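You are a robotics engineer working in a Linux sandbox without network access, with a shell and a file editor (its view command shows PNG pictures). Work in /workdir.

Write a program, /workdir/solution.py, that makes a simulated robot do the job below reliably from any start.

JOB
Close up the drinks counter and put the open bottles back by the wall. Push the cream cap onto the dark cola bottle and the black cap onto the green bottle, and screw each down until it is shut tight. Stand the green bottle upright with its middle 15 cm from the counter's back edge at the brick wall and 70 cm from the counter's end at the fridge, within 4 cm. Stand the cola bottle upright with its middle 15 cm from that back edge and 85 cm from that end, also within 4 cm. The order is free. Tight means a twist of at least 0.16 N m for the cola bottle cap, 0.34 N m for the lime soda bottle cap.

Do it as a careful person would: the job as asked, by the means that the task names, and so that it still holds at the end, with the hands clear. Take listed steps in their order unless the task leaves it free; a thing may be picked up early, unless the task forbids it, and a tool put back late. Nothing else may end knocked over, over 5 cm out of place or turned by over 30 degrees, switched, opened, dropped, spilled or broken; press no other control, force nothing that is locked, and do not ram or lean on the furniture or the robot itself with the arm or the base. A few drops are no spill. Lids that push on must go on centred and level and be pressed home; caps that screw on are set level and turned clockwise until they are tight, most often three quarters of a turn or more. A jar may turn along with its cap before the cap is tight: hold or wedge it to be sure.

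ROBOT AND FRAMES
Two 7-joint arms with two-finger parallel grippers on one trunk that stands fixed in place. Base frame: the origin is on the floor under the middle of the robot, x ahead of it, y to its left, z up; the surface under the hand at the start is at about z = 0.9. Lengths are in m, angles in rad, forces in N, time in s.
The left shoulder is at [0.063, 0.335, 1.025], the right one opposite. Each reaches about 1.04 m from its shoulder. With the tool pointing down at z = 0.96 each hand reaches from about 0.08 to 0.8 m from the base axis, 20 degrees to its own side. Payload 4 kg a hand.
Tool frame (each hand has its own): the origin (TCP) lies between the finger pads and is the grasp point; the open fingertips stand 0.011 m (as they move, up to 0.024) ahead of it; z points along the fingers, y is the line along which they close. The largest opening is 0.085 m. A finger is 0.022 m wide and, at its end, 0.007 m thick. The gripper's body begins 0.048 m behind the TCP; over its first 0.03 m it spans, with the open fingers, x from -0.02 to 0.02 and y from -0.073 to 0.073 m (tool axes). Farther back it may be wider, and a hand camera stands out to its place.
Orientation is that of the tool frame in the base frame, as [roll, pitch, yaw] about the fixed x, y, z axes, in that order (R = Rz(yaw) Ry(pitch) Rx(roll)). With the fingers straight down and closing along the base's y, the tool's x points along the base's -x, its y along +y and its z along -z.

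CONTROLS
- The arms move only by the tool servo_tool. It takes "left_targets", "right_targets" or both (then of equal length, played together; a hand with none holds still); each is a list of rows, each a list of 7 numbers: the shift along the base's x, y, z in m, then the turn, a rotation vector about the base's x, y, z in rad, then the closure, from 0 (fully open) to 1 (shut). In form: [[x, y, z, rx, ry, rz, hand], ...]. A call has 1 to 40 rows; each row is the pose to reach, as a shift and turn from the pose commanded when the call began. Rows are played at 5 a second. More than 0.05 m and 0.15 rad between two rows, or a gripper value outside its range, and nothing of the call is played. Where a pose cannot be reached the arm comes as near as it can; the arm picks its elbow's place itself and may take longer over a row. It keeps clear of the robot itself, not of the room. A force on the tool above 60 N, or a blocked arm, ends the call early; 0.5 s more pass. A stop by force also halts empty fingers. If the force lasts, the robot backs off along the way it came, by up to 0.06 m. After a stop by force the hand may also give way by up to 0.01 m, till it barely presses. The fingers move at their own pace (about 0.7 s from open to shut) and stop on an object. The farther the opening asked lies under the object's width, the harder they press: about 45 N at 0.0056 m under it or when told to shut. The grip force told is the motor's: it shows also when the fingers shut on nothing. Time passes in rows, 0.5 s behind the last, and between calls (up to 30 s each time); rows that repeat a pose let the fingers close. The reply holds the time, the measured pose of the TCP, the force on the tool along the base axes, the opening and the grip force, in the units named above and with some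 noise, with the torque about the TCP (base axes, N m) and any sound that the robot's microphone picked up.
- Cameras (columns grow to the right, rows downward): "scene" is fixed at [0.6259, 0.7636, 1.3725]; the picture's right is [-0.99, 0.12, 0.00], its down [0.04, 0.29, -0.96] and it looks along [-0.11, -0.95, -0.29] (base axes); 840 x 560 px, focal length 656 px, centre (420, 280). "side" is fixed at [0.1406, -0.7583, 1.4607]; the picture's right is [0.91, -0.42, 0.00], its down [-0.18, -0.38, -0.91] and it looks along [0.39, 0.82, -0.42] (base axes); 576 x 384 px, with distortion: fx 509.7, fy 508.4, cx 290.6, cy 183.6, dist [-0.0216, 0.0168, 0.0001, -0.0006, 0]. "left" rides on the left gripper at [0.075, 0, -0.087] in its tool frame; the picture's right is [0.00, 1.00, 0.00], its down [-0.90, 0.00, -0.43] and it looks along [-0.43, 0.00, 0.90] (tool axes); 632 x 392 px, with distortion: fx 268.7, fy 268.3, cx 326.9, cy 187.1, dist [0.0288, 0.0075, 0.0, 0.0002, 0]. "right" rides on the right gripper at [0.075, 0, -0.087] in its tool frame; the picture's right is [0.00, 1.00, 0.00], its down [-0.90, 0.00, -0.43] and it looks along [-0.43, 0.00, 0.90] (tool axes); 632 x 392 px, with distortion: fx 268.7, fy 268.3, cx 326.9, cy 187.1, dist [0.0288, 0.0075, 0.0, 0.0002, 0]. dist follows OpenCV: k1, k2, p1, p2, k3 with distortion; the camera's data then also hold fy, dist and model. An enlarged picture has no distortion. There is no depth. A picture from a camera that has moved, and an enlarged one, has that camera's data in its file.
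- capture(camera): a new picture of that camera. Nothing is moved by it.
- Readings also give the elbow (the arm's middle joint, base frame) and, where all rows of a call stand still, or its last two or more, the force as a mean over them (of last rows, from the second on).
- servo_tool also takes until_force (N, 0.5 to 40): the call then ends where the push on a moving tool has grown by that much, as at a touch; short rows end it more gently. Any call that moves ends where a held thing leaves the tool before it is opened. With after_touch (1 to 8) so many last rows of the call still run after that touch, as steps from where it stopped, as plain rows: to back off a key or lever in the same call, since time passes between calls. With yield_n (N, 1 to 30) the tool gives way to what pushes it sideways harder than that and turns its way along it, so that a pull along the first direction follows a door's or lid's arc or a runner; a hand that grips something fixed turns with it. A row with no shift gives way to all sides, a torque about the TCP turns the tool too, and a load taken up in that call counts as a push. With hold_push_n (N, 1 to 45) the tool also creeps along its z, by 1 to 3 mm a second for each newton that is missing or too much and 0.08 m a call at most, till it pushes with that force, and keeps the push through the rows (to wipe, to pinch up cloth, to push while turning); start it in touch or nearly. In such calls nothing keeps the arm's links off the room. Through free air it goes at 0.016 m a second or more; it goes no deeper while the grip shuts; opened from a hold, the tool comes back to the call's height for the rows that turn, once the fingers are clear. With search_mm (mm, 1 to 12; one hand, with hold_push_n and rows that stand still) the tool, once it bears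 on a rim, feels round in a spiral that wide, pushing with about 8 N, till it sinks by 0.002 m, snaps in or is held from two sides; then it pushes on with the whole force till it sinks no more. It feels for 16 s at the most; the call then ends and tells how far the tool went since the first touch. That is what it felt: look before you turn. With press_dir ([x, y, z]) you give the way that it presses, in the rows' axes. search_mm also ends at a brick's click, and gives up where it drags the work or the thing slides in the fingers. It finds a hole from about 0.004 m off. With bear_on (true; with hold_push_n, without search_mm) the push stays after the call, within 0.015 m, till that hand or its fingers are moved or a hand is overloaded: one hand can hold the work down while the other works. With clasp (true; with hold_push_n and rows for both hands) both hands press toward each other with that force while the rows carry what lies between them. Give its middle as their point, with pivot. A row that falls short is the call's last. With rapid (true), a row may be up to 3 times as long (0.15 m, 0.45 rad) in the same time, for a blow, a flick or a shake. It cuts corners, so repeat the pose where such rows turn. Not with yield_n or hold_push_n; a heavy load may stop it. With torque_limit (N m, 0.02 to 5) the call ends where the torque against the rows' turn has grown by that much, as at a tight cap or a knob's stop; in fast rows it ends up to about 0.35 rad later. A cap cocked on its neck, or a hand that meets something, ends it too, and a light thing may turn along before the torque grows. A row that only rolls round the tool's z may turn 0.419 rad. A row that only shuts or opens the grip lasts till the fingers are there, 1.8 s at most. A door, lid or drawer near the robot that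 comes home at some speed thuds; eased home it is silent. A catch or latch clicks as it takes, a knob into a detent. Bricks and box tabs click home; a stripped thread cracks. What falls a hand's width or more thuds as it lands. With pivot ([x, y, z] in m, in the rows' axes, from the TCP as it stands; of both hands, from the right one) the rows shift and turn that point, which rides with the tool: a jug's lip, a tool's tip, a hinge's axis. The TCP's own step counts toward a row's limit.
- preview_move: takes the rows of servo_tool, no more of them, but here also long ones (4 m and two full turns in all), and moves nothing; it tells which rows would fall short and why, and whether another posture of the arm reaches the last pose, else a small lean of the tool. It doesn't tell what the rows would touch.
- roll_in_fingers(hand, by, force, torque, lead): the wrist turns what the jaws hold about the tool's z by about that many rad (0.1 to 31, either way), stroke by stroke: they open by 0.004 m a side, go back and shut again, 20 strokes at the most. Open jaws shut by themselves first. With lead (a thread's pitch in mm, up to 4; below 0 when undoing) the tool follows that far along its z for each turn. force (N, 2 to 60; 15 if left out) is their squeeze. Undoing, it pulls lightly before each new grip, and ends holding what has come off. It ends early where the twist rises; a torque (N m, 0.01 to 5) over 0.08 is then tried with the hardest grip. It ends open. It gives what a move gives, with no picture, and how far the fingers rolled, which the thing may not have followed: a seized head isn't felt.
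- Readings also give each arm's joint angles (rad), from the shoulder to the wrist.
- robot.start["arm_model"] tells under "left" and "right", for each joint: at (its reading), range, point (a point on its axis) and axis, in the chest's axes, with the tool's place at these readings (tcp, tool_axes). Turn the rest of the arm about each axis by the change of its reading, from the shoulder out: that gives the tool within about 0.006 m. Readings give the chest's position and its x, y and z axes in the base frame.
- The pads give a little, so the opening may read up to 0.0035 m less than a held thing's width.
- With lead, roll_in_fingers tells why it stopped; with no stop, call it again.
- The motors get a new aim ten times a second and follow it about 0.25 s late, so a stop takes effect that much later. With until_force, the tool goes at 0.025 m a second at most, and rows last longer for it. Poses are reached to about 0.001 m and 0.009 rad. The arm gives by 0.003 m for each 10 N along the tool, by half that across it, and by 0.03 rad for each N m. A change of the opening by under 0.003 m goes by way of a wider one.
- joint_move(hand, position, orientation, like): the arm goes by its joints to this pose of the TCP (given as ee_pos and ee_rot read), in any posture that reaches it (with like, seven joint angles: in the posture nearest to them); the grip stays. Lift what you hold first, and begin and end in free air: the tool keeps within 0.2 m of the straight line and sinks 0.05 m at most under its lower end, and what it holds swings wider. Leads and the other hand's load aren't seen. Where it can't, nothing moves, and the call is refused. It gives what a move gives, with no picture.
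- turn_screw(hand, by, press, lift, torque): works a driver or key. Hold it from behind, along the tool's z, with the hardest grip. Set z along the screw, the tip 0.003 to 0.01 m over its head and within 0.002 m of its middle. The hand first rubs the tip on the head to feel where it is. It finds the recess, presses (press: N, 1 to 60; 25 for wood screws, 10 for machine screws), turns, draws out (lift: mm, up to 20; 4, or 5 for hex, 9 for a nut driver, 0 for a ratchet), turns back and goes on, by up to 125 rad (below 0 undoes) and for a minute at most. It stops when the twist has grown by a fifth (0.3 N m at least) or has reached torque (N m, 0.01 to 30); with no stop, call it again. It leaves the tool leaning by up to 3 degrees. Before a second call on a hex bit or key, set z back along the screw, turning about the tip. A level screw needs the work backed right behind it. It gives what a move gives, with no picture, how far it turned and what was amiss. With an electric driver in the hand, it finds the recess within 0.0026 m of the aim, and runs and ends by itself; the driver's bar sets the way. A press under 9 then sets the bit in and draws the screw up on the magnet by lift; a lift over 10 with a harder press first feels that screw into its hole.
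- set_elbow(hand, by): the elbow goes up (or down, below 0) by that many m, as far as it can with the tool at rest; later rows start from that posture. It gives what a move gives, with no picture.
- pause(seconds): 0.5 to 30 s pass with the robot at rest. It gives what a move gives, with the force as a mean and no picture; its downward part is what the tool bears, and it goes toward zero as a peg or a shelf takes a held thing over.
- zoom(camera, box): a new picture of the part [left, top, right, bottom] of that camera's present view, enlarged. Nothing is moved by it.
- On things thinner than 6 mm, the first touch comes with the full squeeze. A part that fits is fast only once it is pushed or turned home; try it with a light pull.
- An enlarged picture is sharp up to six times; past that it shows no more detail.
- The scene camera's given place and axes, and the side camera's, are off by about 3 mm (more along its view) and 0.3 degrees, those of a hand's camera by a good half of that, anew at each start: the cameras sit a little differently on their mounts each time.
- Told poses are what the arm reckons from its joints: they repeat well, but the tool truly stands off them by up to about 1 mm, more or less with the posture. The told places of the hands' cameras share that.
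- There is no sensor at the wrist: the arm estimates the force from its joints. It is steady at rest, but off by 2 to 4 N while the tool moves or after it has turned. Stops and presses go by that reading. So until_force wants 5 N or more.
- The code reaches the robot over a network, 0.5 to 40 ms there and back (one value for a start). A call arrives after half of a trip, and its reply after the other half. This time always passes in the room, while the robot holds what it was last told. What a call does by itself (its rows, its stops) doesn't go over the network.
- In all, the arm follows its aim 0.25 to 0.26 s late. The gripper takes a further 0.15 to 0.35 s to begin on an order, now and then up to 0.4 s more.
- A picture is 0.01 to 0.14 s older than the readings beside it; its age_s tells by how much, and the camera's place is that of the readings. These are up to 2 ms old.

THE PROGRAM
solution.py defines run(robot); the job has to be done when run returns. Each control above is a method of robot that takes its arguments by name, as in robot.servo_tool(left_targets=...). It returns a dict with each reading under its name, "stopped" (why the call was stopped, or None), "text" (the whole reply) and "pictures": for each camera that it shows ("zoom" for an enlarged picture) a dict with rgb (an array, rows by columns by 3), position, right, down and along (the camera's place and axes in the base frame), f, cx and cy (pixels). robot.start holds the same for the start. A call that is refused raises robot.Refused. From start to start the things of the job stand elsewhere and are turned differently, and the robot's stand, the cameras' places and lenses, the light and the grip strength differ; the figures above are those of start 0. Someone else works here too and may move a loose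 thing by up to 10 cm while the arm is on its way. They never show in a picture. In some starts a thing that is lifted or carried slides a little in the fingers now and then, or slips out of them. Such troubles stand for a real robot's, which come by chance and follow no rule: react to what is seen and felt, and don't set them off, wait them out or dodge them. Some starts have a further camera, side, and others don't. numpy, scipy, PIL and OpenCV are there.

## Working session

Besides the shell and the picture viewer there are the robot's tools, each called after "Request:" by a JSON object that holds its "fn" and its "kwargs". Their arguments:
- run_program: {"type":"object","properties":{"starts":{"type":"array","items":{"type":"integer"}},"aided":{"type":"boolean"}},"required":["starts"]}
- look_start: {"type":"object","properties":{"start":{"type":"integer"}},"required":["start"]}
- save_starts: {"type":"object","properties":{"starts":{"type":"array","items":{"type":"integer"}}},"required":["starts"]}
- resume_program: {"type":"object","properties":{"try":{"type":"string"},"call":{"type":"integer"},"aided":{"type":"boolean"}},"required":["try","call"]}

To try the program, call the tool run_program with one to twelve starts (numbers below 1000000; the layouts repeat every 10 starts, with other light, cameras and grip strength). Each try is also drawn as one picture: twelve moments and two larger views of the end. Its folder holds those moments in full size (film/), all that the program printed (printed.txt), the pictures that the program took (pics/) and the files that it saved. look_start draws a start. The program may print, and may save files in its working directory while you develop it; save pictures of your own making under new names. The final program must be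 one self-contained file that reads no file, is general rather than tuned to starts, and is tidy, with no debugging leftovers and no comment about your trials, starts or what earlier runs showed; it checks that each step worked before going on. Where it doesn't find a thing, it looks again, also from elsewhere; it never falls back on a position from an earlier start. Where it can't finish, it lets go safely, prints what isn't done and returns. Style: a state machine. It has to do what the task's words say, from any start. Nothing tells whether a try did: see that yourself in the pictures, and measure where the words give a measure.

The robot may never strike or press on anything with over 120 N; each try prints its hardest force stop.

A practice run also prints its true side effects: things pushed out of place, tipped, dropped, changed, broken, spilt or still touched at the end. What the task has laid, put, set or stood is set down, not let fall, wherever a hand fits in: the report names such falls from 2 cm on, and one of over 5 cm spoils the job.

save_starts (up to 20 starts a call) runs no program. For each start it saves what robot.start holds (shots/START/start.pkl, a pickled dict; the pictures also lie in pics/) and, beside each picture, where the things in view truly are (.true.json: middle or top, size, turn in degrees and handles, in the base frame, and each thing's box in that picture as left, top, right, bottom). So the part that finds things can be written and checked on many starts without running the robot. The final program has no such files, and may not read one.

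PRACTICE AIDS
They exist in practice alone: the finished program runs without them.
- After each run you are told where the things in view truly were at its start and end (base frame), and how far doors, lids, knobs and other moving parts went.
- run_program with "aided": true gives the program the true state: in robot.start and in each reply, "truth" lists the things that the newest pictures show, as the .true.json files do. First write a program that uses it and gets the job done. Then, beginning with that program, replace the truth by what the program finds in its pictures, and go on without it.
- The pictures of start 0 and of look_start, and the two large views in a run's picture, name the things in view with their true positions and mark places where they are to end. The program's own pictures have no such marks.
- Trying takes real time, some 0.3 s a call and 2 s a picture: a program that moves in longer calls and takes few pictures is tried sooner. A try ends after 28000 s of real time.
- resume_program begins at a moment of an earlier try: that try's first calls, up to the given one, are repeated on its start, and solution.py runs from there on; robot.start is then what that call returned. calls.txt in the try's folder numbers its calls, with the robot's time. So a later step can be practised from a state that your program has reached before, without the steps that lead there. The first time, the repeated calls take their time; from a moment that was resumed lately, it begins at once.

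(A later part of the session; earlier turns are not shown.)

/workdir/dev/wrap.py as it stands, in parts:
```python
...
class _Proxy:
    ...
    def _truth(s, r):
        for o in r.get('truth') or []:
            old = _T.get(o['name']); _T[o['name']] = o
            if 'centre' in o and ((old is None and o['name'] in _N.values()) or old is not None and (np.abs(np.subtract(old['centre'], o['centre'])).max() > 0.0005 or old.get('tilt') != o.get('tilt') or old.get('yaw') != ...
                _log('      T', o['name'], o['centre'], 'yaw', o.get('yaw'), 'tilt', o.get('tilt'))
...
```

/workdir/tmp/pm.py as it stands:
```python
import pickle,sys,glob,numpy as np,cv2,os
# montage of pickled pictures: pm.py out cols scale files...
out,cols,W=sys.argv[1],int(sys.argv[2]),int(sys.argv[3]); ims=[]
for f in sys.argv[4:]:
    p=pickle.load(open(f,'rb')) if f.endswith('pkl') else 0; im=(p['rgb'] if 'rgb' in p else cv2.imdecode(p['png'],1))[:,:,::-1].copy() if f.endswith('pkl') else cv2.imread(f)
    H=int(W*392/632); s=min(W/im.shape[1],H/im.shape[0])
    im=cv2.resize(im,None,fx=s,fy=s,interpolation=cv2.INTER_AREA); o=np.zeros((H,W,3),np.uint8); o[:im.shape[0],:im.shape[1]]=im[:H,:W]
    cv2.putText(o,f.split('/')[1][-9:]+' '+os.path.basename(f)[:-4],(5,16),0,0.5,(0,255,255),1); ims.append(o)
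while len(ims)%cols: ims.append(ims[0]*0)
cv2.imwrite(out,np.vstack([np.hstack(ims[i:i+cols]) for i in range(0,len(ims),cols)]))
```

```bash
cd /workdir; wc -l src/*; cat > tmp/lg.sh <<'E'
# lg.sh dir : notes only
grep -E "^ +(#|PRINT|STOP|\|)|REFUSED" $1/log.txt | sed 's/^ *//' | cut -c1-${2:-150}
E
bash tmp/lg.sh runs/011_start0 | grep -v "# option" | uniq -c | sed 's/^ *1 //' | grep -v "kept\|push" | head -190
```

```text
  126 src/a_head.py
  189 src/b_view.py
  158 src/c_counter.py
  181 src/d_arms.py
  166 src/e_plan.py
  338 src/f_job.py
 1158 total
# survey green bottle [ 0.5997 -0.094 ] 0.8515 ERRmm [0.7 1. ]
# survey cola bottle [0.5396 0.1098] 0.4805 ERRmm [-0.4 -1.2]
# survey black cap [ 0.4099 -0.2699] 0.9416 ERRmm [-0.1  0.1]
# survey cream cap [0.4107 0.09  ] 0.7669 ERRmm [ 0.7 -0. ]
# approach green bottle [ 0.6338 -0.1031] 0.6058 ERRmm [34.8 -8.1]
PRINT take_bottle: the green bottle is no longer where it was
# survey green bottle [ 0.5991 -0.0897] 0.8656 ERRmm [0.1 5.3]
# survey cola bottle [0.5391 0.1109] 0.3608 ERRmm [-0.9 -0.1]
# survey black cap [ 0.4086 -0.2695] 0.9216 ERRmm [-1.4  0.5]
# survey cream cap [0.4098 0.0922] 0.7013 ERRmm [-0.2  2.2]
# approach green bottle [ 0.6012 -0.0933] 0.5082 ERRmm [2.2 1.7]
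# approach green bottle [ 0.6082 -0.0954] 0.6593 ERRmm [ 9.2 -0.4]
# approach green bottle [ 0.6031 -0.0939] 0.8141 ERRmm [4.1 1.1]
# approach green bottle [ 0.6013 -0.0932] 0.6633 ERRmm [2.3 1.8]
# follow cola bottle [0.5397 0.1132] 0.4652 ERRmm [-0.3  2.2]
# follow black cap [ 0.4086 -0.2689] 0.8139 ERRmm [-1.4  1.1]
# follow cream cap [ 0.3412 -0.0392] 0.0106 ERRmm [ -68.8 -129.2]
# way [ 0.6025 -0.0934 -0.3   ] [ 0.5225 -0.1134 -0.3   ] 5
# ring green bottle [ 0.5195 -0.1127] 0.2555 ERRmm [-0.5  0.3]
# ring green bottle [ 0.5204 -0.1139] 0.388 ERRmm [ 0.4 -0.9]
# neck green bottle [ 0.5199 -0.1133] [-0.0004 -0.0006] ERRmm [-0.1 -0.3]
# cap grasp -1.6147 0.0519
# cap black cap [ 0.4116 -0.2707] 0.6306 ERRmm [ 1.6 -0.7]
# cap fit black cap [ 0.4089 -0.2694] 0.385 ERRmm [-1.1  0.6]
# cap black cap [ 0.4109 -0.2705] 0.8054 ERRmm [ 0.9 -0.5]
# cap fit black cap [ 0.4086 -0.2694] 0.389 ERRmm [-1.4  0.6]
# cap black cap [ 0.4108 -0.2714] 0.8097 ERRmm [ 0.8 -1.4]
# cap fit black cap [ 0.4089 -0.2695] 0.3856 ERRmm [-1.1  0.5]
# held (array([-0.0001,  0.0014]), np.float32(0.4))
# held (array([-0.0046,  0.0003]), np.float32(0.4))
STOP stopped in row 28 (right hand): the force on the tool changed by as much as was asked; the commanded pose now lies on the row's line, as far alon
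| stopped in row 28 (right hand): the force on the tool changed by as much as was asked; the commanded pose now lies on the row's line, as far along a
# sunk 0.0077 True
# held (array([-0.005 , -0.0004]), np.float32(0.3529852))
# twist [ 0.06 -0.36]
# twist [-0.13 -0.29]
# twist [-0.15 -0.31]
# twist [-0.05 -0.23]
# twist [-0.18 -0.14]
# twist [ 0.02 -0.12]
# twist [-0.08 -0.21]
# twist [-0.32 -0.2 ]
# twist [-0.3 -0.2]
# twist [-0.35 -0.19]
# twist [-0.22 -0.09]
# twist [-0.33 -0.2 ]
# twist [-0.27 -0.14]
# twist [-0.28  0.06]
# twist [-0.34 -0.24]
# twist [-0.39 -0.24]
# twist [-0.32 -0.13]
# twist [-0.38 -0.2 ]
# twist [-0.28 -0.13]
# twist [-0.28 -0.17]
# twist [-0.43 -0.17]
# twist [-0.32 -0.25]
# twist [-0.28 -0.09]
# twist [-0.25 -0.12]
# twist [-0.22 -0.2 ]
# twist [-0.19 -0.13]
# twist [-0.36 -0.22]
# twist [-0.33 -0.3 ]
# twist [-0.18  0.05]
# twist [0.07 0.18]
# twist [0.37 0.5 ]
# twist [0.56 0.67]
# twist open [-0.3  -0.06]
# follow cola bottle [0.5396 0.1137] 0.4803 ERRmm [-0.4  2.7]
# follow cream cap [0.4086 0.0899] 0.7339 ERRmm [-1.4 -0.1]
# way [ 0.5199 -0.1133 -0.3   ] [ 0.9052 -0.113  -0.    ] 20
# survey green bottle [ 0.9054 -0.1116] 0.9385 ERRmm [2.4 2.4]
# survey cola bottle [0.539  0.1112] 0.3708 ERRmm [-1.   0.2]
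# survey cream cap [0.4098 0.0923] 0.709 ERRmm [-0.2  2.3]
# approach cola bottle [0.5391 0.1095] 0.2461 ERRmm [-0.9 -1.5]
# approach cola bottle [0.5385 0.1095] 0.3854 ERRmm [-1.5 -1.5]
# approach cola bottle [0.5382 0.1105] 0.5849 ERRmm [-1.8 -0.5]
# approach cola bottle [0.5397 0.1188] 0.5041 ERRmm [-0.3  7.8]
# follow green bottle [ 0.7754 -0.2416] 0.0 ERRmm [-127.6 -127.6]
# follow cream cap [0.4105 0.094 ] 0.659 ERRmm [0.5 4. ]
# way [0.5391 0.1145 1.35  ] [0.5591 0.1945 1.95  ] 5
# ring cola bottle [0.5611 0.1942] 0.1857 ERRmm [1.1 2.2]
# ring cola bottle [0.5611 0.1902] 0.1532 ERRmm [ 1.1 -1.8]
# neck cola bottle [0.5611 0.1922] [-0.0013 -0.0015] ERRmm [1.1 0.2]
# cap grasp -2.8097 0.0491
# cap cream cap [0.4127 0.0884] 0.7812 ERRmm [ 2.7 -1.6]
# cap fit cream cap [0.4115 0.09  ] 0.1029 ERRmm [1.5 0. ]
# cap cream cap [0.4127 0.0899] 0.7677 ERRmm [ 2.7 -0.1]
# cap fit cream cap [0.4112 0.0906] 0.1291 ERRmm [1.2 0.6]
# cap cream cap [0.412  0.0897] 0.7413 ERRmm [ 2.  -0.3]
# cap fit cream cap [0.4112 0.0907] 0.1377 ERRmm [1.2 0.7]
# held (array([0.0003, 0.0004]), np.float32(0.14311656))
# held (array([0.0019, 0.0003]), np.float32(0.15420063))
STOP stopped in row 19 (left hand): the force on the tool changed by as much as was asked; the commanded pose now lies on the row's line, as far along
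| stopped in row 19 (left hand): the force on the tool changed by as much as was asked; the commanded pose now lies on the row's line, as far along as
# sunk 0.0003 True
# held (array([ 0.0004, -0.0012]), np.float32(0.080463454))
PRINT set_cap: the cream cap did not go over the neck
STOP stopped in row 24 (left hand): the force on the tool changed by as much as was asked; the commanded pose now lies on the row's line, as far along
| stopped in row 24 (left hand): the force on the tool changed by as much as was asked; the commanded pose now lies on the row's line, as far along as
# survey green bottle [ 0.9054 -0.1117] 0.9461 ERRmm [2.4 2.3]
# survey cola bottle [0.5605 0.194 ] 0.4499 ERRmm [0.5 2. ]
# survey cream cap [0.4097 0.0922] 0.7239 ERRmm [-0.3  2.2]
# approach cola bottle [0.5603 0.1888] 0.2414 ERRmm [ 0.3 -3.2]
# approach cola bottle [0.5591 0.1901] 0.4186 ERRmm [-0.9 -1.9]
# approach cola bottle [0.5604 0.1888] 0.6116 ERRmm [ 0.4 -3.2]
# approach cola bottle [0.5567 0.196 ] 0.5107 ERRmm [-3.3  4. ]
# follow green bottle [ 0.7754 -0.2417] 0.0 ERRmm [-127.6 -127.7]
# follow cream cap [0.4106 0.0948] 0.6605 ERRmm [0.6 4.8]
# way [0.5584 0.1929 1.95  ] [0.5584 0.1929 1.95  ] 1
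# ring cola bottle [0.5595 0.1935] 0.1898 ERRmm [0.5 2.5]
# ring cola bottle [0.5595 0.1898] 0.1531 ERRmm [ 0.5 -1.2]
# neck cola bottle [0.5595 0.1916] [-0.0012 -0.0014] ERRmm [0.5 0.6]
# cap grasp -2.8101 0.0486
# cap cream cap [0.4132 0.0889] 0.7806 ERRmm [ 3.2 -1.1]
# cap fit cream cap [0.4119 0.09  ] 0.0972 ERRmm [ 1.9 -0. ]
# cap cream cap [0.4125 0.0898] 0.7516 ERRmm [ 2.5 -0.2]
# cap fit cream cap [0.4115 0.091 ] 0.1339 ERRmm [1.5 1. ]
# cap cream cap [0.4119 0.0903] 0.7259 ERRmm [1.9 0.3]
# cap fit cream cap [0.4114 0.0912] 0.1333 ERRmm [1.4 1.2]
# held (array([0.0001, 0.    ]), np.float32(0.13896282))
# held (array([0.0017, 0.0001]), np.float32(0.15160444))
STOP stopped in row 26 (left hand): the force on the tool changed by as much as was asked; the commanded pose now lies on the row's line, as far along
| stopped in row 26 (left hand): the force on the tool changed by as much as was asked; the commanded pose now lies on the row's line, as far along as
# sunk 0.0082 True
# held (array([0.0019, 0.0007]), np.float32(0.098630056))
# twist [-0.01 -0.15]
# twist [-0.09  0.05]
# twist [-0.1  -0.09]
# twist [0.   0.04]
# twist [ 0.04 -0.04]
# twist [-0.09 -0.03]
# twist [-0.01 -0.13]
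# twist [ 0.1  -0.13]
# twist [ 0.01 -0.19]
# twist [-0.01  0.21]
# twist [ 0.02 -0.03]
# twist [0.   0.16]
# twist [0.07 0.1 ]
# twist [-0.04  0.02]
# twist [0.03 0.15]
# twist [-0.05 -0.02]
# twist [-0.06  0.04]
# twist [ 0.12 -0.03]
# twist [ 0.06 -0.08]
# twist [ 0.08 -0.17]
# twist [ 0.   -0.15]
# twist [ 0.07 -0.38]
# twist [ 0.03 -0.11]
# twist [-0.04 -0.01]
# twist [0.08 0.02]
# twist [0.08 0.12]
# twist [ 0.08 -0.07]
# twist [ 0.   -0.19]
# twist [ 0.07 -0.06]
# twist [0.22 0.17]
# twist [0.2  0.12]
# twist [0.38 0.38]
# twist open [-0.12 -0.09]
# follow green bottle [ 0.7754 -0.2417] 0.0 ERRmm [-127.6 -127.7]
# way [0.5595 0.1916 1.95  ] [0.9037 0.037  0.3   ] 18
# survey green bottle [ 0.9054 -0.1117] 0.9459 ERRmm [2.4 2.3]
# survey cola bottle [0.9054 0.0408] 0.8213 ERRmm [3.4 3.8]
```

View /workdir/runs/011_start0/film.png

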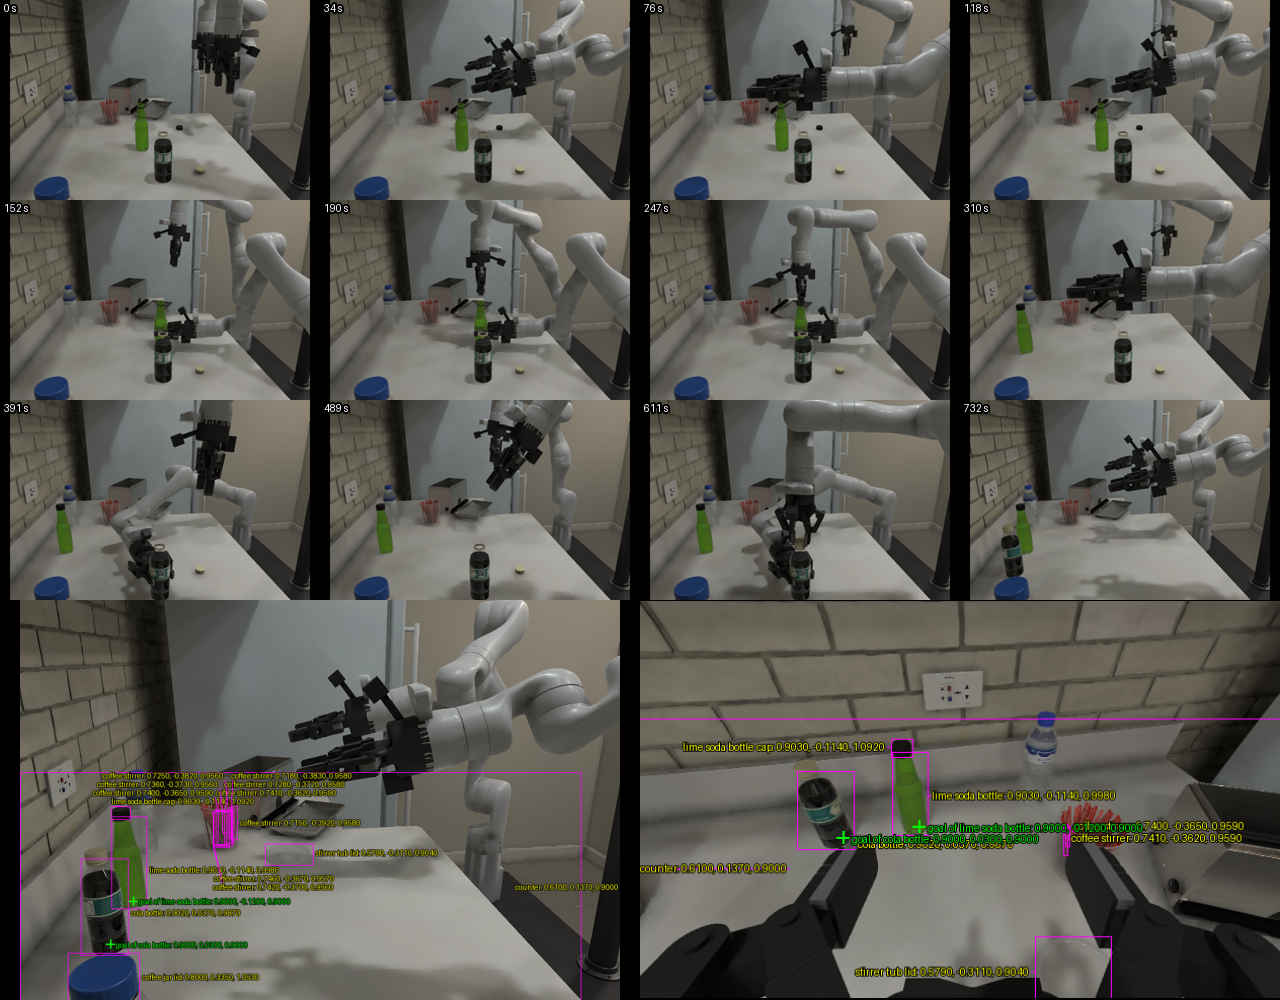

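```bash
cd /workdir && for d in runs/011_start0 runs/011_start3 runs/011_start1; do echo == $d; awk '/cap fit/{n++} n%3==0&&n>0&&/cap fit/{p=1} /screw|let_go/{p=0} p' $d/log.txt | grep -v "STOP\| | " | sed 's/^ *//; s/ elz.*//; s/fetch_cap\///; s/ M\[[^]]*\]//; s/ bottle//' | cut -c1-120 | head -75; done
```

```text
== runs/011_start0
# cap fit black cap [ 0.4089 -0.2695] 0.3856 ERRmm [-1.1  0.5]
80 t=176.1 glide R [0.4095, -0.2693, 0.9248] F[-1.4, 0.9, -0.1] gap 0.0563 0.0N
T coffee stirrer [0.728, -0.372, 0.958] yaw 84.0 tilt 72
T coffee stirrer [0.741, -0.362, 0.959] yaw 52.0 tilt 76
T coffee stirrer [0.718, -0.383, 0.958] yaw 105.0 tilt 73
T coffee stirrer [0.715, -0.392, 0.958] yaw 126.0 tilt 74
T coffee stirrer [0.71, -0.405, 0.96] yaw 160.0 tilt 82
T coffee stirrer [0.74, -0.365, 0.959] yaw 58.0 tilt 76
T coffee stirrer [0.714, -0.403, 0.959] yaw 136.0 tilt 76
T coffee stirrer [0.736, -0.373, 0.956] yaw 93.0 tilt 67
T coffee stirrer [0.722, -0.389, 0.957] yaw 133.0 tilt 68
81 t=177.7 grip R [0.4094, -0.2693, 0.9248] F[-1.4, 0.5, -0.4] gap 0.0311 45.3N
T lime soda cap [0.409, -0.27, 0.908] yaw -90.0 tilt 0
T coffee stirrer [0.728, -0.372, 0.958] yaw 84.0 tilt 72
T coffee stirrer [0.741, -0.362, 0.959] yaw 52.0 tilt 76
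T coffee stirrer [0.718, -0.383, 0.958] yaw 105.0 tilt 73
T coffee stirrer [0.715, -0.392, 0.958] yaw 126.0 tilt 74
T coffee stirrer [0.71, -0.405, 0.96] yaw 160.0 tilt 82
T coffee stirrer [0.74, -0.365, 0.959] yaw 58.0 tilt 76
T coffee stirrer [0.714, -0.403, 0.959] yaw 136.0 tilt 76
T coffee stirrer [0.736, -0.373, 0.956] yaw 93.0 tilt 67
T coffee stirrer [0.722, -0.389, 0.957] yaw 133.0 tilt 68
82 t=None cap_offset/look
T coffee stirrer [0.728, -0.372, 0.958] yaw 84.0 tilt 72
T coffee stirrer [0.741, -0.362, 0.959] yaw 52.0 tilt 76
T coffee stirrer [0.718, -0.383, 0.958] yaw 105.0 tilt 73
T coffee stirrer [0.715, -0.392, 0.958] yaw 126.0 tilt 74
T coffee stirrer [0.71, -0.405, 0.96] yaw 160.0 tilt 82
T coffee stirrer [0.74, -0.365, 0.959] yaw 58.0 tilt 76
T coffee stirrer [0.714, -0.403, 0.959] yaw 136.0 tilt 76
T coffee stirrer [0.736, -0.373, 0.956] yaw 93.0 tilt 67
T coffee stirrer [0.722, -0.389, 0.957] yaw 133.0 tilt 68
view 30
# held (array([-0.0001,  0.0014]), np.float32(0.4))
83 t=179.5 glide R [0.4088, -0.2699, 0.9601] F[-1.6, 0.3, -2.1] gap 0.0311 44.6N
T lime soda cap [0.409, -0.271, 0.943] yaw -90.0 tilt 1
T coffee stirrer [0.718, -0.383, 0.958] yaw 105.0 tilt 73
T coffee stirrer [0.71, -0.405, 0.96] yaw 160.0 tilt 82
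T coffee stirrer [0.715, -0.392, 0.958] yaw 126.0 tilt 74
T coffee stirrer [0.728, -0.372, 0.958] yaw 84.0 tilt 72
T coffee stirrer [0.741, -0.362, 0.959] yaw 52.0 tilt 76
T coffee stirrer [0.74, -0.365, 0.959] yaw 58.0 tilt 76
T coffee stirrer [0.714, -0.403, 0.959] yaw 136.0 tilt 76
T coffee stirrer [0.722, -0.389, 0.957] yaw 133.0 tilt 68
T coffee stirrer [0.725, -0.382, 0.956] yaw 110.0 tilt 68
84 t=185.8 glide R [0.4748, -0.1767, 1.1497] F[-3.0, -1.0, -1.1] gap 0.0311 45.1N
T lime soda cap [0.475, -0.176, 1.14] yaw 69.0 tilt 0
T coffee stirrer [0.728, -0.372, 0.958] yaw 84.0 tilt 72
T coffee stirrer [0.741, -0.362, 0.959] yaw 52.0 tilt 76
T coffee stirrer [0.74, -0.365, 0.959] yaw 58.0 tilt 76
T coffee stirrer [0.718, -0.383, 0.958] yaw 105.0 tilt 73
T coffee stirrer [0.736, -0.373, 0.956] yaw 93.0 tilt 67
T coffee stirrer [0.725, -0.382, 0.956] yaw 110.0 tilt 68
T coffee stirrer [0.742, -0.37, 0.956] yaw 45.0 tilt 70
T coffee stirrer [0.746, -0.367, 0.957] yaw 58.0 tilt 70
T coffee stirrer [0.715, -0.392, 0.958] yaw 126.0 tilt 74
T coffee stirrer [0.731, -0.382, 0.955] yaw 113.0 tilt 63
85 t=189.6 glide R [0.5205, -0.1129, 1.1494] F[0.0, -0.3, -0.2] gap 0.0311 45.2N
T lime soda cap [0.52, -0.113, 1.14] yaw -179.0 tilt 0
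T coffee stirrer [0.728, -0.372, 0.958] yaw 84.0 tilt 72
T coffee stirrer [0.741, -0.362, 0.959] yaw 52.0 tilt 76
T coffee stirrer [0.74, -0.365, 0.959] yaw 58.0 tilt 76
T coffee stirrer [0.718, -0.383, 0.958] yaw 105.0 tilt 73
T coffee stirrer [0.736, -0.373, 0.956] yaw 93.0 tilt 67
T coffee stirrer [0.725, -0.382, 0.956] yaw 110.0 tilt 68
T coffee stirrer [0.742, -0.37, 0.956] yaw 45.0 tilt 70
T coffee stirrer [0.746, -0.367, 0.957] yaw 58.0 tilt 70
T coffee stirrer [0.715, -0.392, 0.958] yaw 126.0 tilt 74
T coffee stirrer [0.731, -0.382, 0.955] yaw 113.0 tilt 63
86 t=190.9 set_cap/glide R [0.5194, -0.1135, 1.1337] F[0.1, 2.1, 0.7] gap 0.0311 44.1N
T lime soda cap [0.519, -0.114, 1.124] yaw -179.0 tilt 0
T coffee stirrer [0.728, -0.372, 0.958] yaw 84.0 tilt 72
T coffee stirrer [0.741, -0.362, 0.959] yaw 52.0 tilt 76
T coffee stirrer [0.74, -0.365, 0.959] yaw 58.0 tilt 76
T coffee stirrer [0.718, -0.383, 0.958] yaw 105.0 tilt 73
== runs/011_start3
# cap fit cream cap [0.4604 0.266 ] 0.1319 ERRmm [ 0.4 -0. ]
85 t=178.3 glide L [0.4605, 0.2654, 0.9252] F[2.7, 2.1, -0.1] gap 0.0564 0.0N
T cola [0.489, 0.09, 0.988] yaw 139.0 tilt 0
86 t=179.8 grip L [0.4603, 0.2654, 0.925] F[3.0, 2.0, -0.4] gap 0.0312 45.0N
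T cola [0.489, 0.09, 0.987] yaw 139.0 tilt 0
T cola cap [0.46, 0.266, 0.908] yaw -90.0 tilt 0
87 t=None cap_offset/look
view 33
# held (array([-0.0002, -0.0003]), np.float32(0.14837065))
88 t=181.6 glide L [0.4605, 0.266, 0.9603] F[3.0, -0.7, -1.3] gap 0.0312 45.1N
T cola cap [0.46, 0.266, 0.943] yaw -90.0 tilt 0
89 t=185.1 glide L [0.4893, 0.0893, 1.1498] F[1.2, 0.4, -0.1] gap 0.0312 44.7N
T cola [0.489, 0.09, 0.988] yaw 139.0 tilt 0
T cola cap [0.489, 0.09, 1.136] yaw -105.0 tilt 0
90 t=186.6 set_cap/glide L [0.4889, 0.0901, 1.1123] F[1.8, -0.1, -1.1] gap 0.0312 45.6N
T cola [0.489, 0.09, 0.987] yaw 139.0 tilt 0
T cola cap [0.489, 0.091, 1.102] yaw -105.0 tilt 1
91 t=None set_cap/cap_offset/look
view 34
# held (array([-0.0065, -0.0001]), np.float32(0.106626794))
92 t=192.9 set_cap/feel_down L [0.4889, 0.0898, 1.0843] F[-0.1, 0.3, -0.3] gap 0.0312 44.6N
T cola [0.489, 0.09, 0.988] yaw 140.0 tilt 0
T cola cap [0.489, 0.09, 1.074] yaw -105.0 tilt 0
# sunk 0.0157 False
93 t=None set_cap/cap_offset/look
view 35
# held (array([-0.0066, -0.    ]), np.float32(0.10273322))
PRINT set_cap: the cream cap did not go over the neck
# cap fit cream cap [0.462  0.2582] 0.128 ERRmm [-0.   0.2]
148 t=311.6 glide L [0.4622, 0.2576, 0.9243] F[0.1, 1.8, 0.3] gap 0.0556 0.1N
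149 t=313.1 grip L [0.4622, 0.2576, 0.9243] F[0.1, 1.3, -0.1] gap 0.0312 44.8N
T cola cap [0.461, 0.258, 0.908] yaw -89.0 tilt 0
150 t=None cap_offset/look
view 55
# held (array([-0.0001,  0.0003]), np.float32(0.1513275))
151 t=314.9 glide L [0.4619, 0.2585, 0.9609] F[-0.6, 1.0, -0.1] gap 0.0312 45.2N
T cola cap [0.461, 0.259, 0.944] yaw -89.0 tilt 1
152 t=318.4 glide L [0.4894, 0.089, 1.1489] F[0.9, 2.4, -0.1] gap 0.0312 44.6N
T cola cap [0.489, 0.09, 1.132] yaw -103.0 tilt 0
153 t=319.9 set_cap/glide L [0.4886, 0.0896, 1.1122] F[0.9, 1.7, 0.3] gap 0.0312 45.1N
T cola cap [0.488, 0.09, 1.095] yaw -103.0 tilt 0
154 t=None set_cap/cap_offset/look
view 56
# held (array([ 0.0007, -0.0003]), np.float32(0.16355309))
155 t=324.2 set_cap/feel_down L [0.4889, 0.0899, 1.0991] F[-0.3, -0.5, 1.5] gap 0.0312 45.2N
T cola cap [0.489, 0.091, 1.082] yaw -103.0 tilt 0
# sunk 0.0009 True
156 t=None set_cap/cap_offset/look
view 57
# held (array([0.0003, 0.    ]), np.float32(0.099041544))
PRINT set_cap: the cream cap did not go over the neck
# cap fit cream cap [0.461  0.2587] 0.1265 ERRmm [-0.  -0.3]
211 t=444.9 glide L [0.4617, 0.2585, 0.9253] F[-2.5, 1.2, 0.0] gap 0.0559 0.1N
T cola [0.489, 0.089, 0.987] yaw 140.0 tilt 0
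212 t=446.4 grip L [0.4618, 0.2586, 0.9253] F[-2.3, 0.4, 0.0] gap 0.0312 44.9N
T cola cap [0.461, 0.259, 0.908] yaw -89.0 tilt 0
213 t=None cap_offset/look
view 77
# held (array([ 0.0006, -0.0004]), np.float32(0.14254405))
214 t=448.2 glide L [0.4612, 0.2584, 0.9603] F[0.1, -0.4, -0.6] gap 0.0312 44.9N
T cola cap [0.461, 0.259, 0.943] yaw -89.0 tilt 0
215 t=451.7 glide L [0.4887, 0.0902, 1.1498] F[-3.3, 0.9, 0.9] gap 0.0312 44.8N
T cola [0.489, 0.09, 0.987] yaw 140.0 tilt 0
T cola cap [0.488, 0.09, 1.132] yaw -102.0 tilt 0
216 t=453.2 set_cap/glide L [0.4889, 0.0889, 1.1117] F[-0.9, 0.7, 0.1] gap 0.0312 44.7N
T cola [0.489, 0.089, 0.987] yaw 140.0 tilt 0
T cola cap [0.489, 0.089, 1.094] yaw -102.0 tilt 0
217 t=None set_cap/cap_offset/look
view 78
# held (array([0.0015, 0.    ]), np.float32(0.17009689))
218 t=459.0 set_cap/feel_down L [0.4897, 0.0892, 1.0922] F[-1.7, 0.0, 0.7] gap 0.0312 45.1N
T cola [0.489, 0.09, 0.988] yaw 140.0 tilt 0
T cola cap [0.489, 0.089, 1.074] yaw -103.0 tilt 0
# sunk 0.0078 True
219 t=None set_cap/cap_offset/look
== runs/011_start1
# cap fit cream cap [0.4107 0.2612] 0.1182 ERRmm [0.7 0.2]
102 t=228.9 glide L [0.4109, 0.2616, 0.9252] F[-1.0, 1.2, 2.0] gap 0.0564 0.1N
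103 t=230.3 grip L [0.4109, 0.2616, 0.9253] F[-0.8, 1.0, 2.2] gap 0.0313 24.4N
T cola cap [0.41, 0.261, 0.908] yaw -90.0 tilt 0
104 t=None cap_offset/look
view 37
# held (array([0.0006, 0.0002]), np.float32(0.12665993))
105 t=232.1 glide L [0.4104, 0.2606, 0.9599] F[-1.0, 0.9, 0.5] gap 0.0313 25.0N
T cola cap [0.41, 0.26, 0.942] yaw -90.0 tilt 0
106 t=235.5 glide L [0.5465, 0.1872, 1.1495] F[-2.9, 1.0, 2.0] gap 0.0313 24.4N
T cola cap [0.546, 0.187, 1.132] yaw -90.0 tilt 1
107 t=237.1 set_cap/glide L [0.5455, 0.1865, 1.1127] F[-2.6, 0.8, 0.7] gap 0.0313 25.0N
T cola cap [0.545, 0.187, 1.095] yaw -89.0 tilt 1
108 t=None set_cap/cap_offset/look
view 38
# held (array([ 0.0009, -0.0002]), np.float32(0.15366428))
109 t=242.9 set_cap/feel_down L [0.5458, 0.1865, 1.0915] F[1.4, -0.5, 1.7] gap 0.0313 25.0N
T cola [0.546, 0.187, 0.988] yaw -102.0 tilt 0
T cola cap [0.545, 0.186, 1.074] yaw -89.0 tilt 0
# sunk 0.0085 True
110 t=None set_cap/cap_offset/look
view 39
# held (array([ 0.0009, -0.    ]), np.float32(0.12294874))
# cap fit black cap [ 0.411  -0.0987] 0.4 ERRmm [1.  0.3]
252 t=462.4 glide R [0.4109, -0.0982, 0.925] F[2.4, -2.8, -0.6] gap 0.0564 0.0N
T coffee stirrer [0.728, -0.371, 0.958] yaw 84.0 tilt 72
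T coffee stirrer [0.718, -0.383, 0.958] yaw 105.0 tilt 73
T coffee stirrer [0.741, -0.362, 0.959] yaw 52.0 tilt 76
T coffee stirrer [0.715, -0.392, 0.958] yaw 126.0 tilt 74
T coffee stirrer [0.74, -0.365, 0.959] yaw 58.0 tilt 76
T coffee stirrer [0.725, -0.382, 0.956] yaw 110.0 tilt 68
T coffee stirrer [0.736, -0.373, 0.956] yaw 93.0 tilt 67
T coffee stirrer [0.722, -0.389, 0.957] yaw 133.0 tilt 68
T coffee stirrer [0.731, -0.382, 0.955] yaw 113.0 tilt 63
253 t=463.9 grip R [0.4109, -0.0983, 0.925] F[2.6, -2.7, -0.8] gap 0.0313 25.2N
T lime soda cap [0.41, -0.098, 0.908] yaw -90.0 tilt 0
T coffee stirrer [0.728, -0.371, 0.958] yaw 84.0 tilt 72
T coffee stirrer [0.718, -0.383, 0.958] yaw 105.0 tilt 73
T coffee stirrer [0.741, -0.362, 0.959] yaw 52.0 tilt 76
T coffee stirrer [0.715, -0.392, 0.958] yaw 126.0 tilt 74
T coffee stirrer [0.74, -0.365, 0.959] yaw 58.0 tilt 76
T coffee stirrer [0.725, -0.382, 0.956] yaw 110.0 tilt 68
T coffee stirrer [0.736, -0.373, 0.956] yaw 93.0 tilt 67
T coffee stirrer [0.722, -0.389, 0.957] yaw 133.0 tilt 68
T coffee stirrer [0.731, -0.382, 0.955] yaw 113.0 tilt 63
254 t=None cap_offset/look
T coffee stirrer [0.728, -0.371, 0.958] yaw 84.0 tilt 72
T coffee stirrer [0.718, -0.383, 0.958] yaw 105.0 tilt 73
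T coffee stirrer [0.741, -0.362, 0.959] yaw 52.0 tilt 76
T coffee stirrer [0.715, -0.392, 0.958] yaw 126.0 tilt 74
T coffee stirrer [0.74, -0.365, 0.959] yaw 58.0 tilt 76
T coffee stirrer [0.725, -0.382, 0.956] yaw 110.0 tilt 68
T coffee stirrer [0.736, -0.373, 0.956] yaw 93.0 tilt 67
T coffee stirrer [0.722, -0.389, 0.957] yaw 133.0 tilt 68
T coffee stirrer [0.731, -0.382, 0.955] yaw 113.0 tilt 63
view 66
# held (array([-0.0002,  0.0004]), np.float32(0.39909837))
255 t=465.8 glide R [0.4108, -0.0989, 0.9604] F[1.6, -1.9, -1.7] gap 0.0313 24.7N
T lime soda cap [0.41, -0.099, 0.943] yaw -90.0 tilt 0
T coffee stirrer [0.728, -0.371, 0.958] yaw 84.0 tilt 72
T coffee stirrer [0.718, -0.383, 0.958] yaw 105.0 tilt 73
T coffee stirrer [0.741, -0.362, 0.959] yaw 52.0 tilt 76
T coffee stirrer [0.74, -0.365, 0.959] yaw 58.0 tilt 76
T coffee stirrer [0.715, -0.392, 0.958] yaw 126.0 tilt 74
T coffee stirrer [0.725, -0.382, 0.956] yaw 110.0 tilt 68
T coffee stirrer [0.722, -0.389, 0.957] yaw 133.0 tilt 68
T coffee stirrer [0.736, -0.373, 0.956] yaw 93.0 tilt 67
T coffee stirrer [0.731, -0.382, 0.955] yaw 113.0 tilt 63
256 t=469.3 glide R [0.3959, 0.0465, 1.1491] F[2.4, -2.8, 0.6] gap 0.0313 24.7N
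T lime soda [0.396, 0.046, 0.998] yaw 50.0 tilt 0
T lime soda cap [0.395, 0.045, 1.132] yaw -50.0 tilt 0
257 t=470.6 set_cap/glide R [0.3963, 0.0456, 1.1336] F[3.2, -2.6, 2.1] gap 0.0313 24.5N
T lime soda cap [0.395, 0.045, 1.116] yaw -50.0 tilt 0
258 t=None set_cap/cap_offset/look
view 67
```

```bash
cd /workdir && sed -i "s/            old = _T.get(o\['name'\]); _T/            if o['name'] in ('coffee stirrer', 'straw'): continue\n            old = _T.get(o['name']); _T/" dev/wrap.py; sed -i '/T coffee stirrer/d' runs/011_*/log.txt
cat > tmp/scr.py <<'E'
import sys,re
for d in sys.argv[1:]:
    out=[];yaw={};z=0
    for l in open(d+'/log.txt'):
        m=re.match(r' +T (.*) \[(.*)\] yaw (\S+) tilt (\S+)',l)
        if m:
            yaw['cap' if 'cap' in m[1] else 'b']=m[3][:-2]
            if 'cap' in m[1]: z=m[2].split()[-1]
        if '# twist' in l:
            out.append(f"{yaw['cap']}/{yaw['b']}:"+','.join(l[l.index('[')+1:l.index(']')].split()))
            if 'open' in l: print(d,z,out[0],'...',' '.join(out[-16:])); out=[]
E
python3 tmp/scr.py runs/011_start[013]; grep -B12 -A3 "PRINT fetch_cap\|PRINT survey" runs/011_start1/log.txt | sed 's/^ *//; s/ F\[.*gap/ gap/' | cut -c1-140; grep "approach" runs/011_start[123]/log.txt | cut -c5-16,30-; python3 tmp/pm.py tmp/a.png 4 480 $(ls runs/011_start2/v*take* | head -1) $(ls runs/011_start3/v*take* | head -5)  $(ls runs/011_start3/v*take* | tail -1) $(ls runs/011_start0/v*take* | head -9) runs/011_start3/v03[345]* runs/011_start3/v057*
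```

```text
runs/011_start0 1.092 173/38:0.06,-0.36 ... 27/38:-0.38,-0.2 18/37:-0.28,-0.13 10/37:-0.28,-0.17 1/37:-0.43,-0.17 -7/37:-0.32,-0.25 -16/37:-0.28,-0.09 -24/37:-0.25,-0.12 -33/37:-0.22,-0.2 -41/37:-0.19,-0.13 -50/37:-0.36,-0.22 -59/37:-0.33,-0.3 -67/37:-0.18,0.05 -75/37:0.07,0.18 -83/37:0.37,0.5 -91/36:0.56,0.67 -89/37:-0.3,-0.06
runs/011_start0 1.071 -153/97:-0.01,-0.15 ... 61/97:0.12,-0.03 53/97:0.06,-0.08 44/97:0.08,-0.17 36/97:0.,-0.15 27/97:0.07,-0.38 18/97:0.03,-0.11 10/97:-0.04,-0.01 1/97:0.08,0.02 -8/97:0.08,0.12 -16/97:0.08,-0.07 -25/97:0.,-0.19 -33/97:0.07,-0.06 -42/97:0.22,0.17 -50/97:0.2,0.12 -58/97:0.38,0.38 -56/97:-0.12,-0.09
runs/011_start1 1.071 -98/-102:-0.02,-0.08 ... 114/-102:-0.07,-0.01 105/-102:0.02,-0.08 97/-102:0.13,-0.14 89/-102:0.08,-0.05 80/-102:0.15,-0.28 71/-102:0.05,-0.08 63/-102:-0.04,-0.13 54/-102:0.01,-0.17 46/-102:0.1,-0.1 38/-102:0.08,-0.18 29/-102:0.12,-0.1 21/-102:0.15,-0.09 12/-102:0.22,-0.05 4/-103:0.33,0.03 -2/-104:0.62,0.4 0/-103:-0.04,-0.22
runs/011_start1 1.092 -58/49:-0.02,-0.11 ... 130/49:-0.08,-0.13 121/49:-0.05,-0.13 113/49:-0.26,-0.26 104/49:-0.22,-0.33 96/49:-0.32,-0.05 87/49:-0.29,-0.03 78/49:-0.29,-0.08 70/49:-0.17,-0.18 62/49:0.08,-0.07 54/49:0.23,0.13 45/48:0.52,0.22 38/48:0.5,0.24 39/49:0.35,0. 39/48:0.45,0.17 38/48:0.47,0.29 40/49:-0.09,-0.45
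runs/011_start3 1.071 -111/140:0.04,-0.02 ... 100/140:0.05,0.24 92/140:0.01,0.25 83/140:0.03,0.08 75/140:0.06,0.03 66/140:0.12,0.05 57/140:-0.08,0.07 49/140:-0.02,-0.1 40/140:-0.06,-0.14 32/140:0.08,-0.18 23/140:0.,-0.23 15/140:0.05,0.03 6/140:0.13,0.1 -2/140:0.1,0.15 -11/140:0.21,0.33 -16/138:0.98,1.21 -12/140:-0.07,-0.08
39 t=95.0 sight_neck/grip L [0.4501, 0.2198, 1.24] gap 0.0564 0.0N elz 1.4369 q3 -0.026
40 t=97.7 sight_neck/glide L [0.4169, 0.086, 1.1364] gap 0.0564 0.1N elz 1.4269 q3 -0.265
41 t=None sight_neck/look
view 16
# ring green bottle [0.4162 0.0863] 0.3336 ERRmm [-0.8  0.3]
42 t=103.2 sight_neck/glide L [0.4179, 0.0858, 1.1378] gap 0.0564 0.0N elz 1.4281 q3 0.195
43 t=104.3 sight_neck/glide L [0.4179, 0.0857, 1.1378] gap 0.0564 0.0N elz 1.4279 q3 0.236
44 t=None sight_neck/look
view 17
# ring green bottle [0.418  0.0867] 0.3851 ERRmm [1.  0.7]
# neck green bottle [0.4171 0.0865] [-0.0003  0.0009] ERRmm [0.1 0.5]
# cap grasp 1.7068 -0.0031
PRINT fetch_cap: there is no room to pick up the black cap
45 t=105.9 let_go/grip L [0.418, 0.0858, 1.1378] gap 0.0465 0.1N elz 1.4279 q3 0.236
46 t=107.0 let_go/glide L [0.4177, 0.0857, 1.1498] gap 0.0465 0.1N elz 1.4279 q3 0.236
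47 t=116.8 let_go/swing L [0.1998, 0.5599, 1.2399] gap 0.0465 0.1N elz 1.445 q3 0.14
--
195 t=359.3 let_go/swing R [0.6601, -0.2599, 1.2501] gap 0.0851 0.0N elz 1.4441 q3 0.059
196 t=None survey/look
view 43
197 t=363.3 survey/swing L [0.4499, 0.2196, 1.2394] gap 0.0465 0.0N elz 1.4381 q3 -0.061
198 t=None survey/look
view 44
199 t=366.0 survey/swing L [0.5196, 0.1998, 1.2502] gap 0.0465 0.0N elz 1.446 q3 -0.101
200 t=None survey/look
view 45
201 t=None survey/look
view 46
202 survey/swing REFUSED it found no way there; nothing moved
PRINT survey: joint_move was refused: it found no way there; nothing moved
203 t=None survey/look
view 47
204 t=368.9 survey/swing L [0.45, 0.2203, 1.2403] gap 0.0465 0.0N elz 1.438 q3 -0.059
/011_start1/ # approach green bottle [0.497  0.0851] 0.5082 ERRmm [1.  0.1]
/011_start1/ # approach green bottle [0.4991 0.0909] 0.6614 ERRmm [3.1 5.9]
/011_start1/ # approach green bottle [0.4975 0.0865] 0.8141 ERRmm [1.5 1.5]
/011_start1/ # approach green bottle [0.4972 0.0846] 0.6594 ERRmm [ 1.2 -0.4]
/011_start1/ # approach cola bottle [0.5277 0.1822] 0.2132 ERRmm [ 2.7 -3.8]
/011_start1/ # approach cola bottle [0.5271 0.1836] 0.2995 ERRmm [ 2.1 -2.4]
/011_start1/ # approach cola bottle [0.5286 0.1824] 0.4002 ERRmm [ 3.6 -3.6]
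/011_start1/ # approach cola bottle [0.5256 0.1873] 0.47 ERRmm [0.6 1.3]
/011_start1/ # approach green bottle [0.416  0.0829] 0.5082 ERRmm [-1.  -3.1]
/011_start1/ # approach green bottle [0.4166 0.0749] 0.6619 ERRmm [ -0.4 -11.1]
/011_start1/ # approach green bottle [0.4158 0.082 ] 0.8141 ERRmm [-1.2 -4. ]
/011_start1/ # approach green bottle [0.4161 0.0829] 0.6633 ERRmm [-0.9 -3.1]
/011_start2/ # approach green bottle [ 0.3808 -0.3101] 0.6165 ERRmm [-21.2 -33.1]
/011_start2/ # approach green bottle [ 0.3808 -0.3106] 0.6154 ERRmm [-21.2 -33.6]
/011_start2/ # approach green bottle [ 0.3755 -0.3075] 0.6161 ERRmm [-26.5 -30.5]
/011_start2/ # approach green bottle [ 0.3816 -0.3093] 0.6244 ERRmm [-20.4 -32.3]
/011_start3/ # approach cola bottle [0.4888 0.1121] 0.2812 ERRmm [-2.2  3.1]
/011_start3/ # approach cola bottle [0.489  0.1106] 0.4166 ERRmm [-2.   1.6]
/011_start3/ # approach cola bottle [0.49   0.1135] 0.6716 ERRmm [-1.   4.5]
/011_start3/ # approach cola bottle [0.4939 0.1207] 0.5518 ERRmm [ 2.9 11.7]
/011_start3/ # approach cola bottle [0.4892 0.1123] 0.2534 ERRmm [-1.8  3.3]
/011_start3/ # approach cola bottle [0.4891 0.1105] 0.4305 ERRmm [-1.9  1.5]
/011_start3/ # approach cola bottle [0.4902 0.1137] 0.6592 ERRmm [-0.8  4.7]
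/011_start3/ # approach cola bottle [0.4934 0.12  ] 0.533 ERRmm [ 2.4 11. ]
/011_start3/ # approach cola bottle [0.4877 0.0927] 0.2592 ERRmm [-1.3  3.7]
/011_start3/ # approach cola bottle [0.4873 0.0914] 0.4264 ERRmm [-1.7  2.4]
/011_start3/ # approach cola bottle [0.4884 0.0939] 0.6596 ERRmm [-0.6  4.9]
/011_start3/ # approach cola bottle [0.4916 0.1008] 0.6098 ERRmm [ 2.6 11.8]
/011_start3/ # approach cola bottle [0.4878 0.0948] 0.2691 ERRmm [-1.2  4.8]
/011_start3/ # approach cola bottle [0.4871 0.0918] 0.4189 ERRmm [-1.9  1.8]
/011_start3/ # approach cola bottle [0.4886 0.0948] 0.646 ERRmm [-0.4  4.8]
/011_start3/ # approach cola bottle [0.4918 0.1016] 0.616 ERRmm [ 2.8 11.6]
/011_start3/ # approach green bottle [0.7074 0.0742] 0.6341 ERRmm [34.4 13.2]
```

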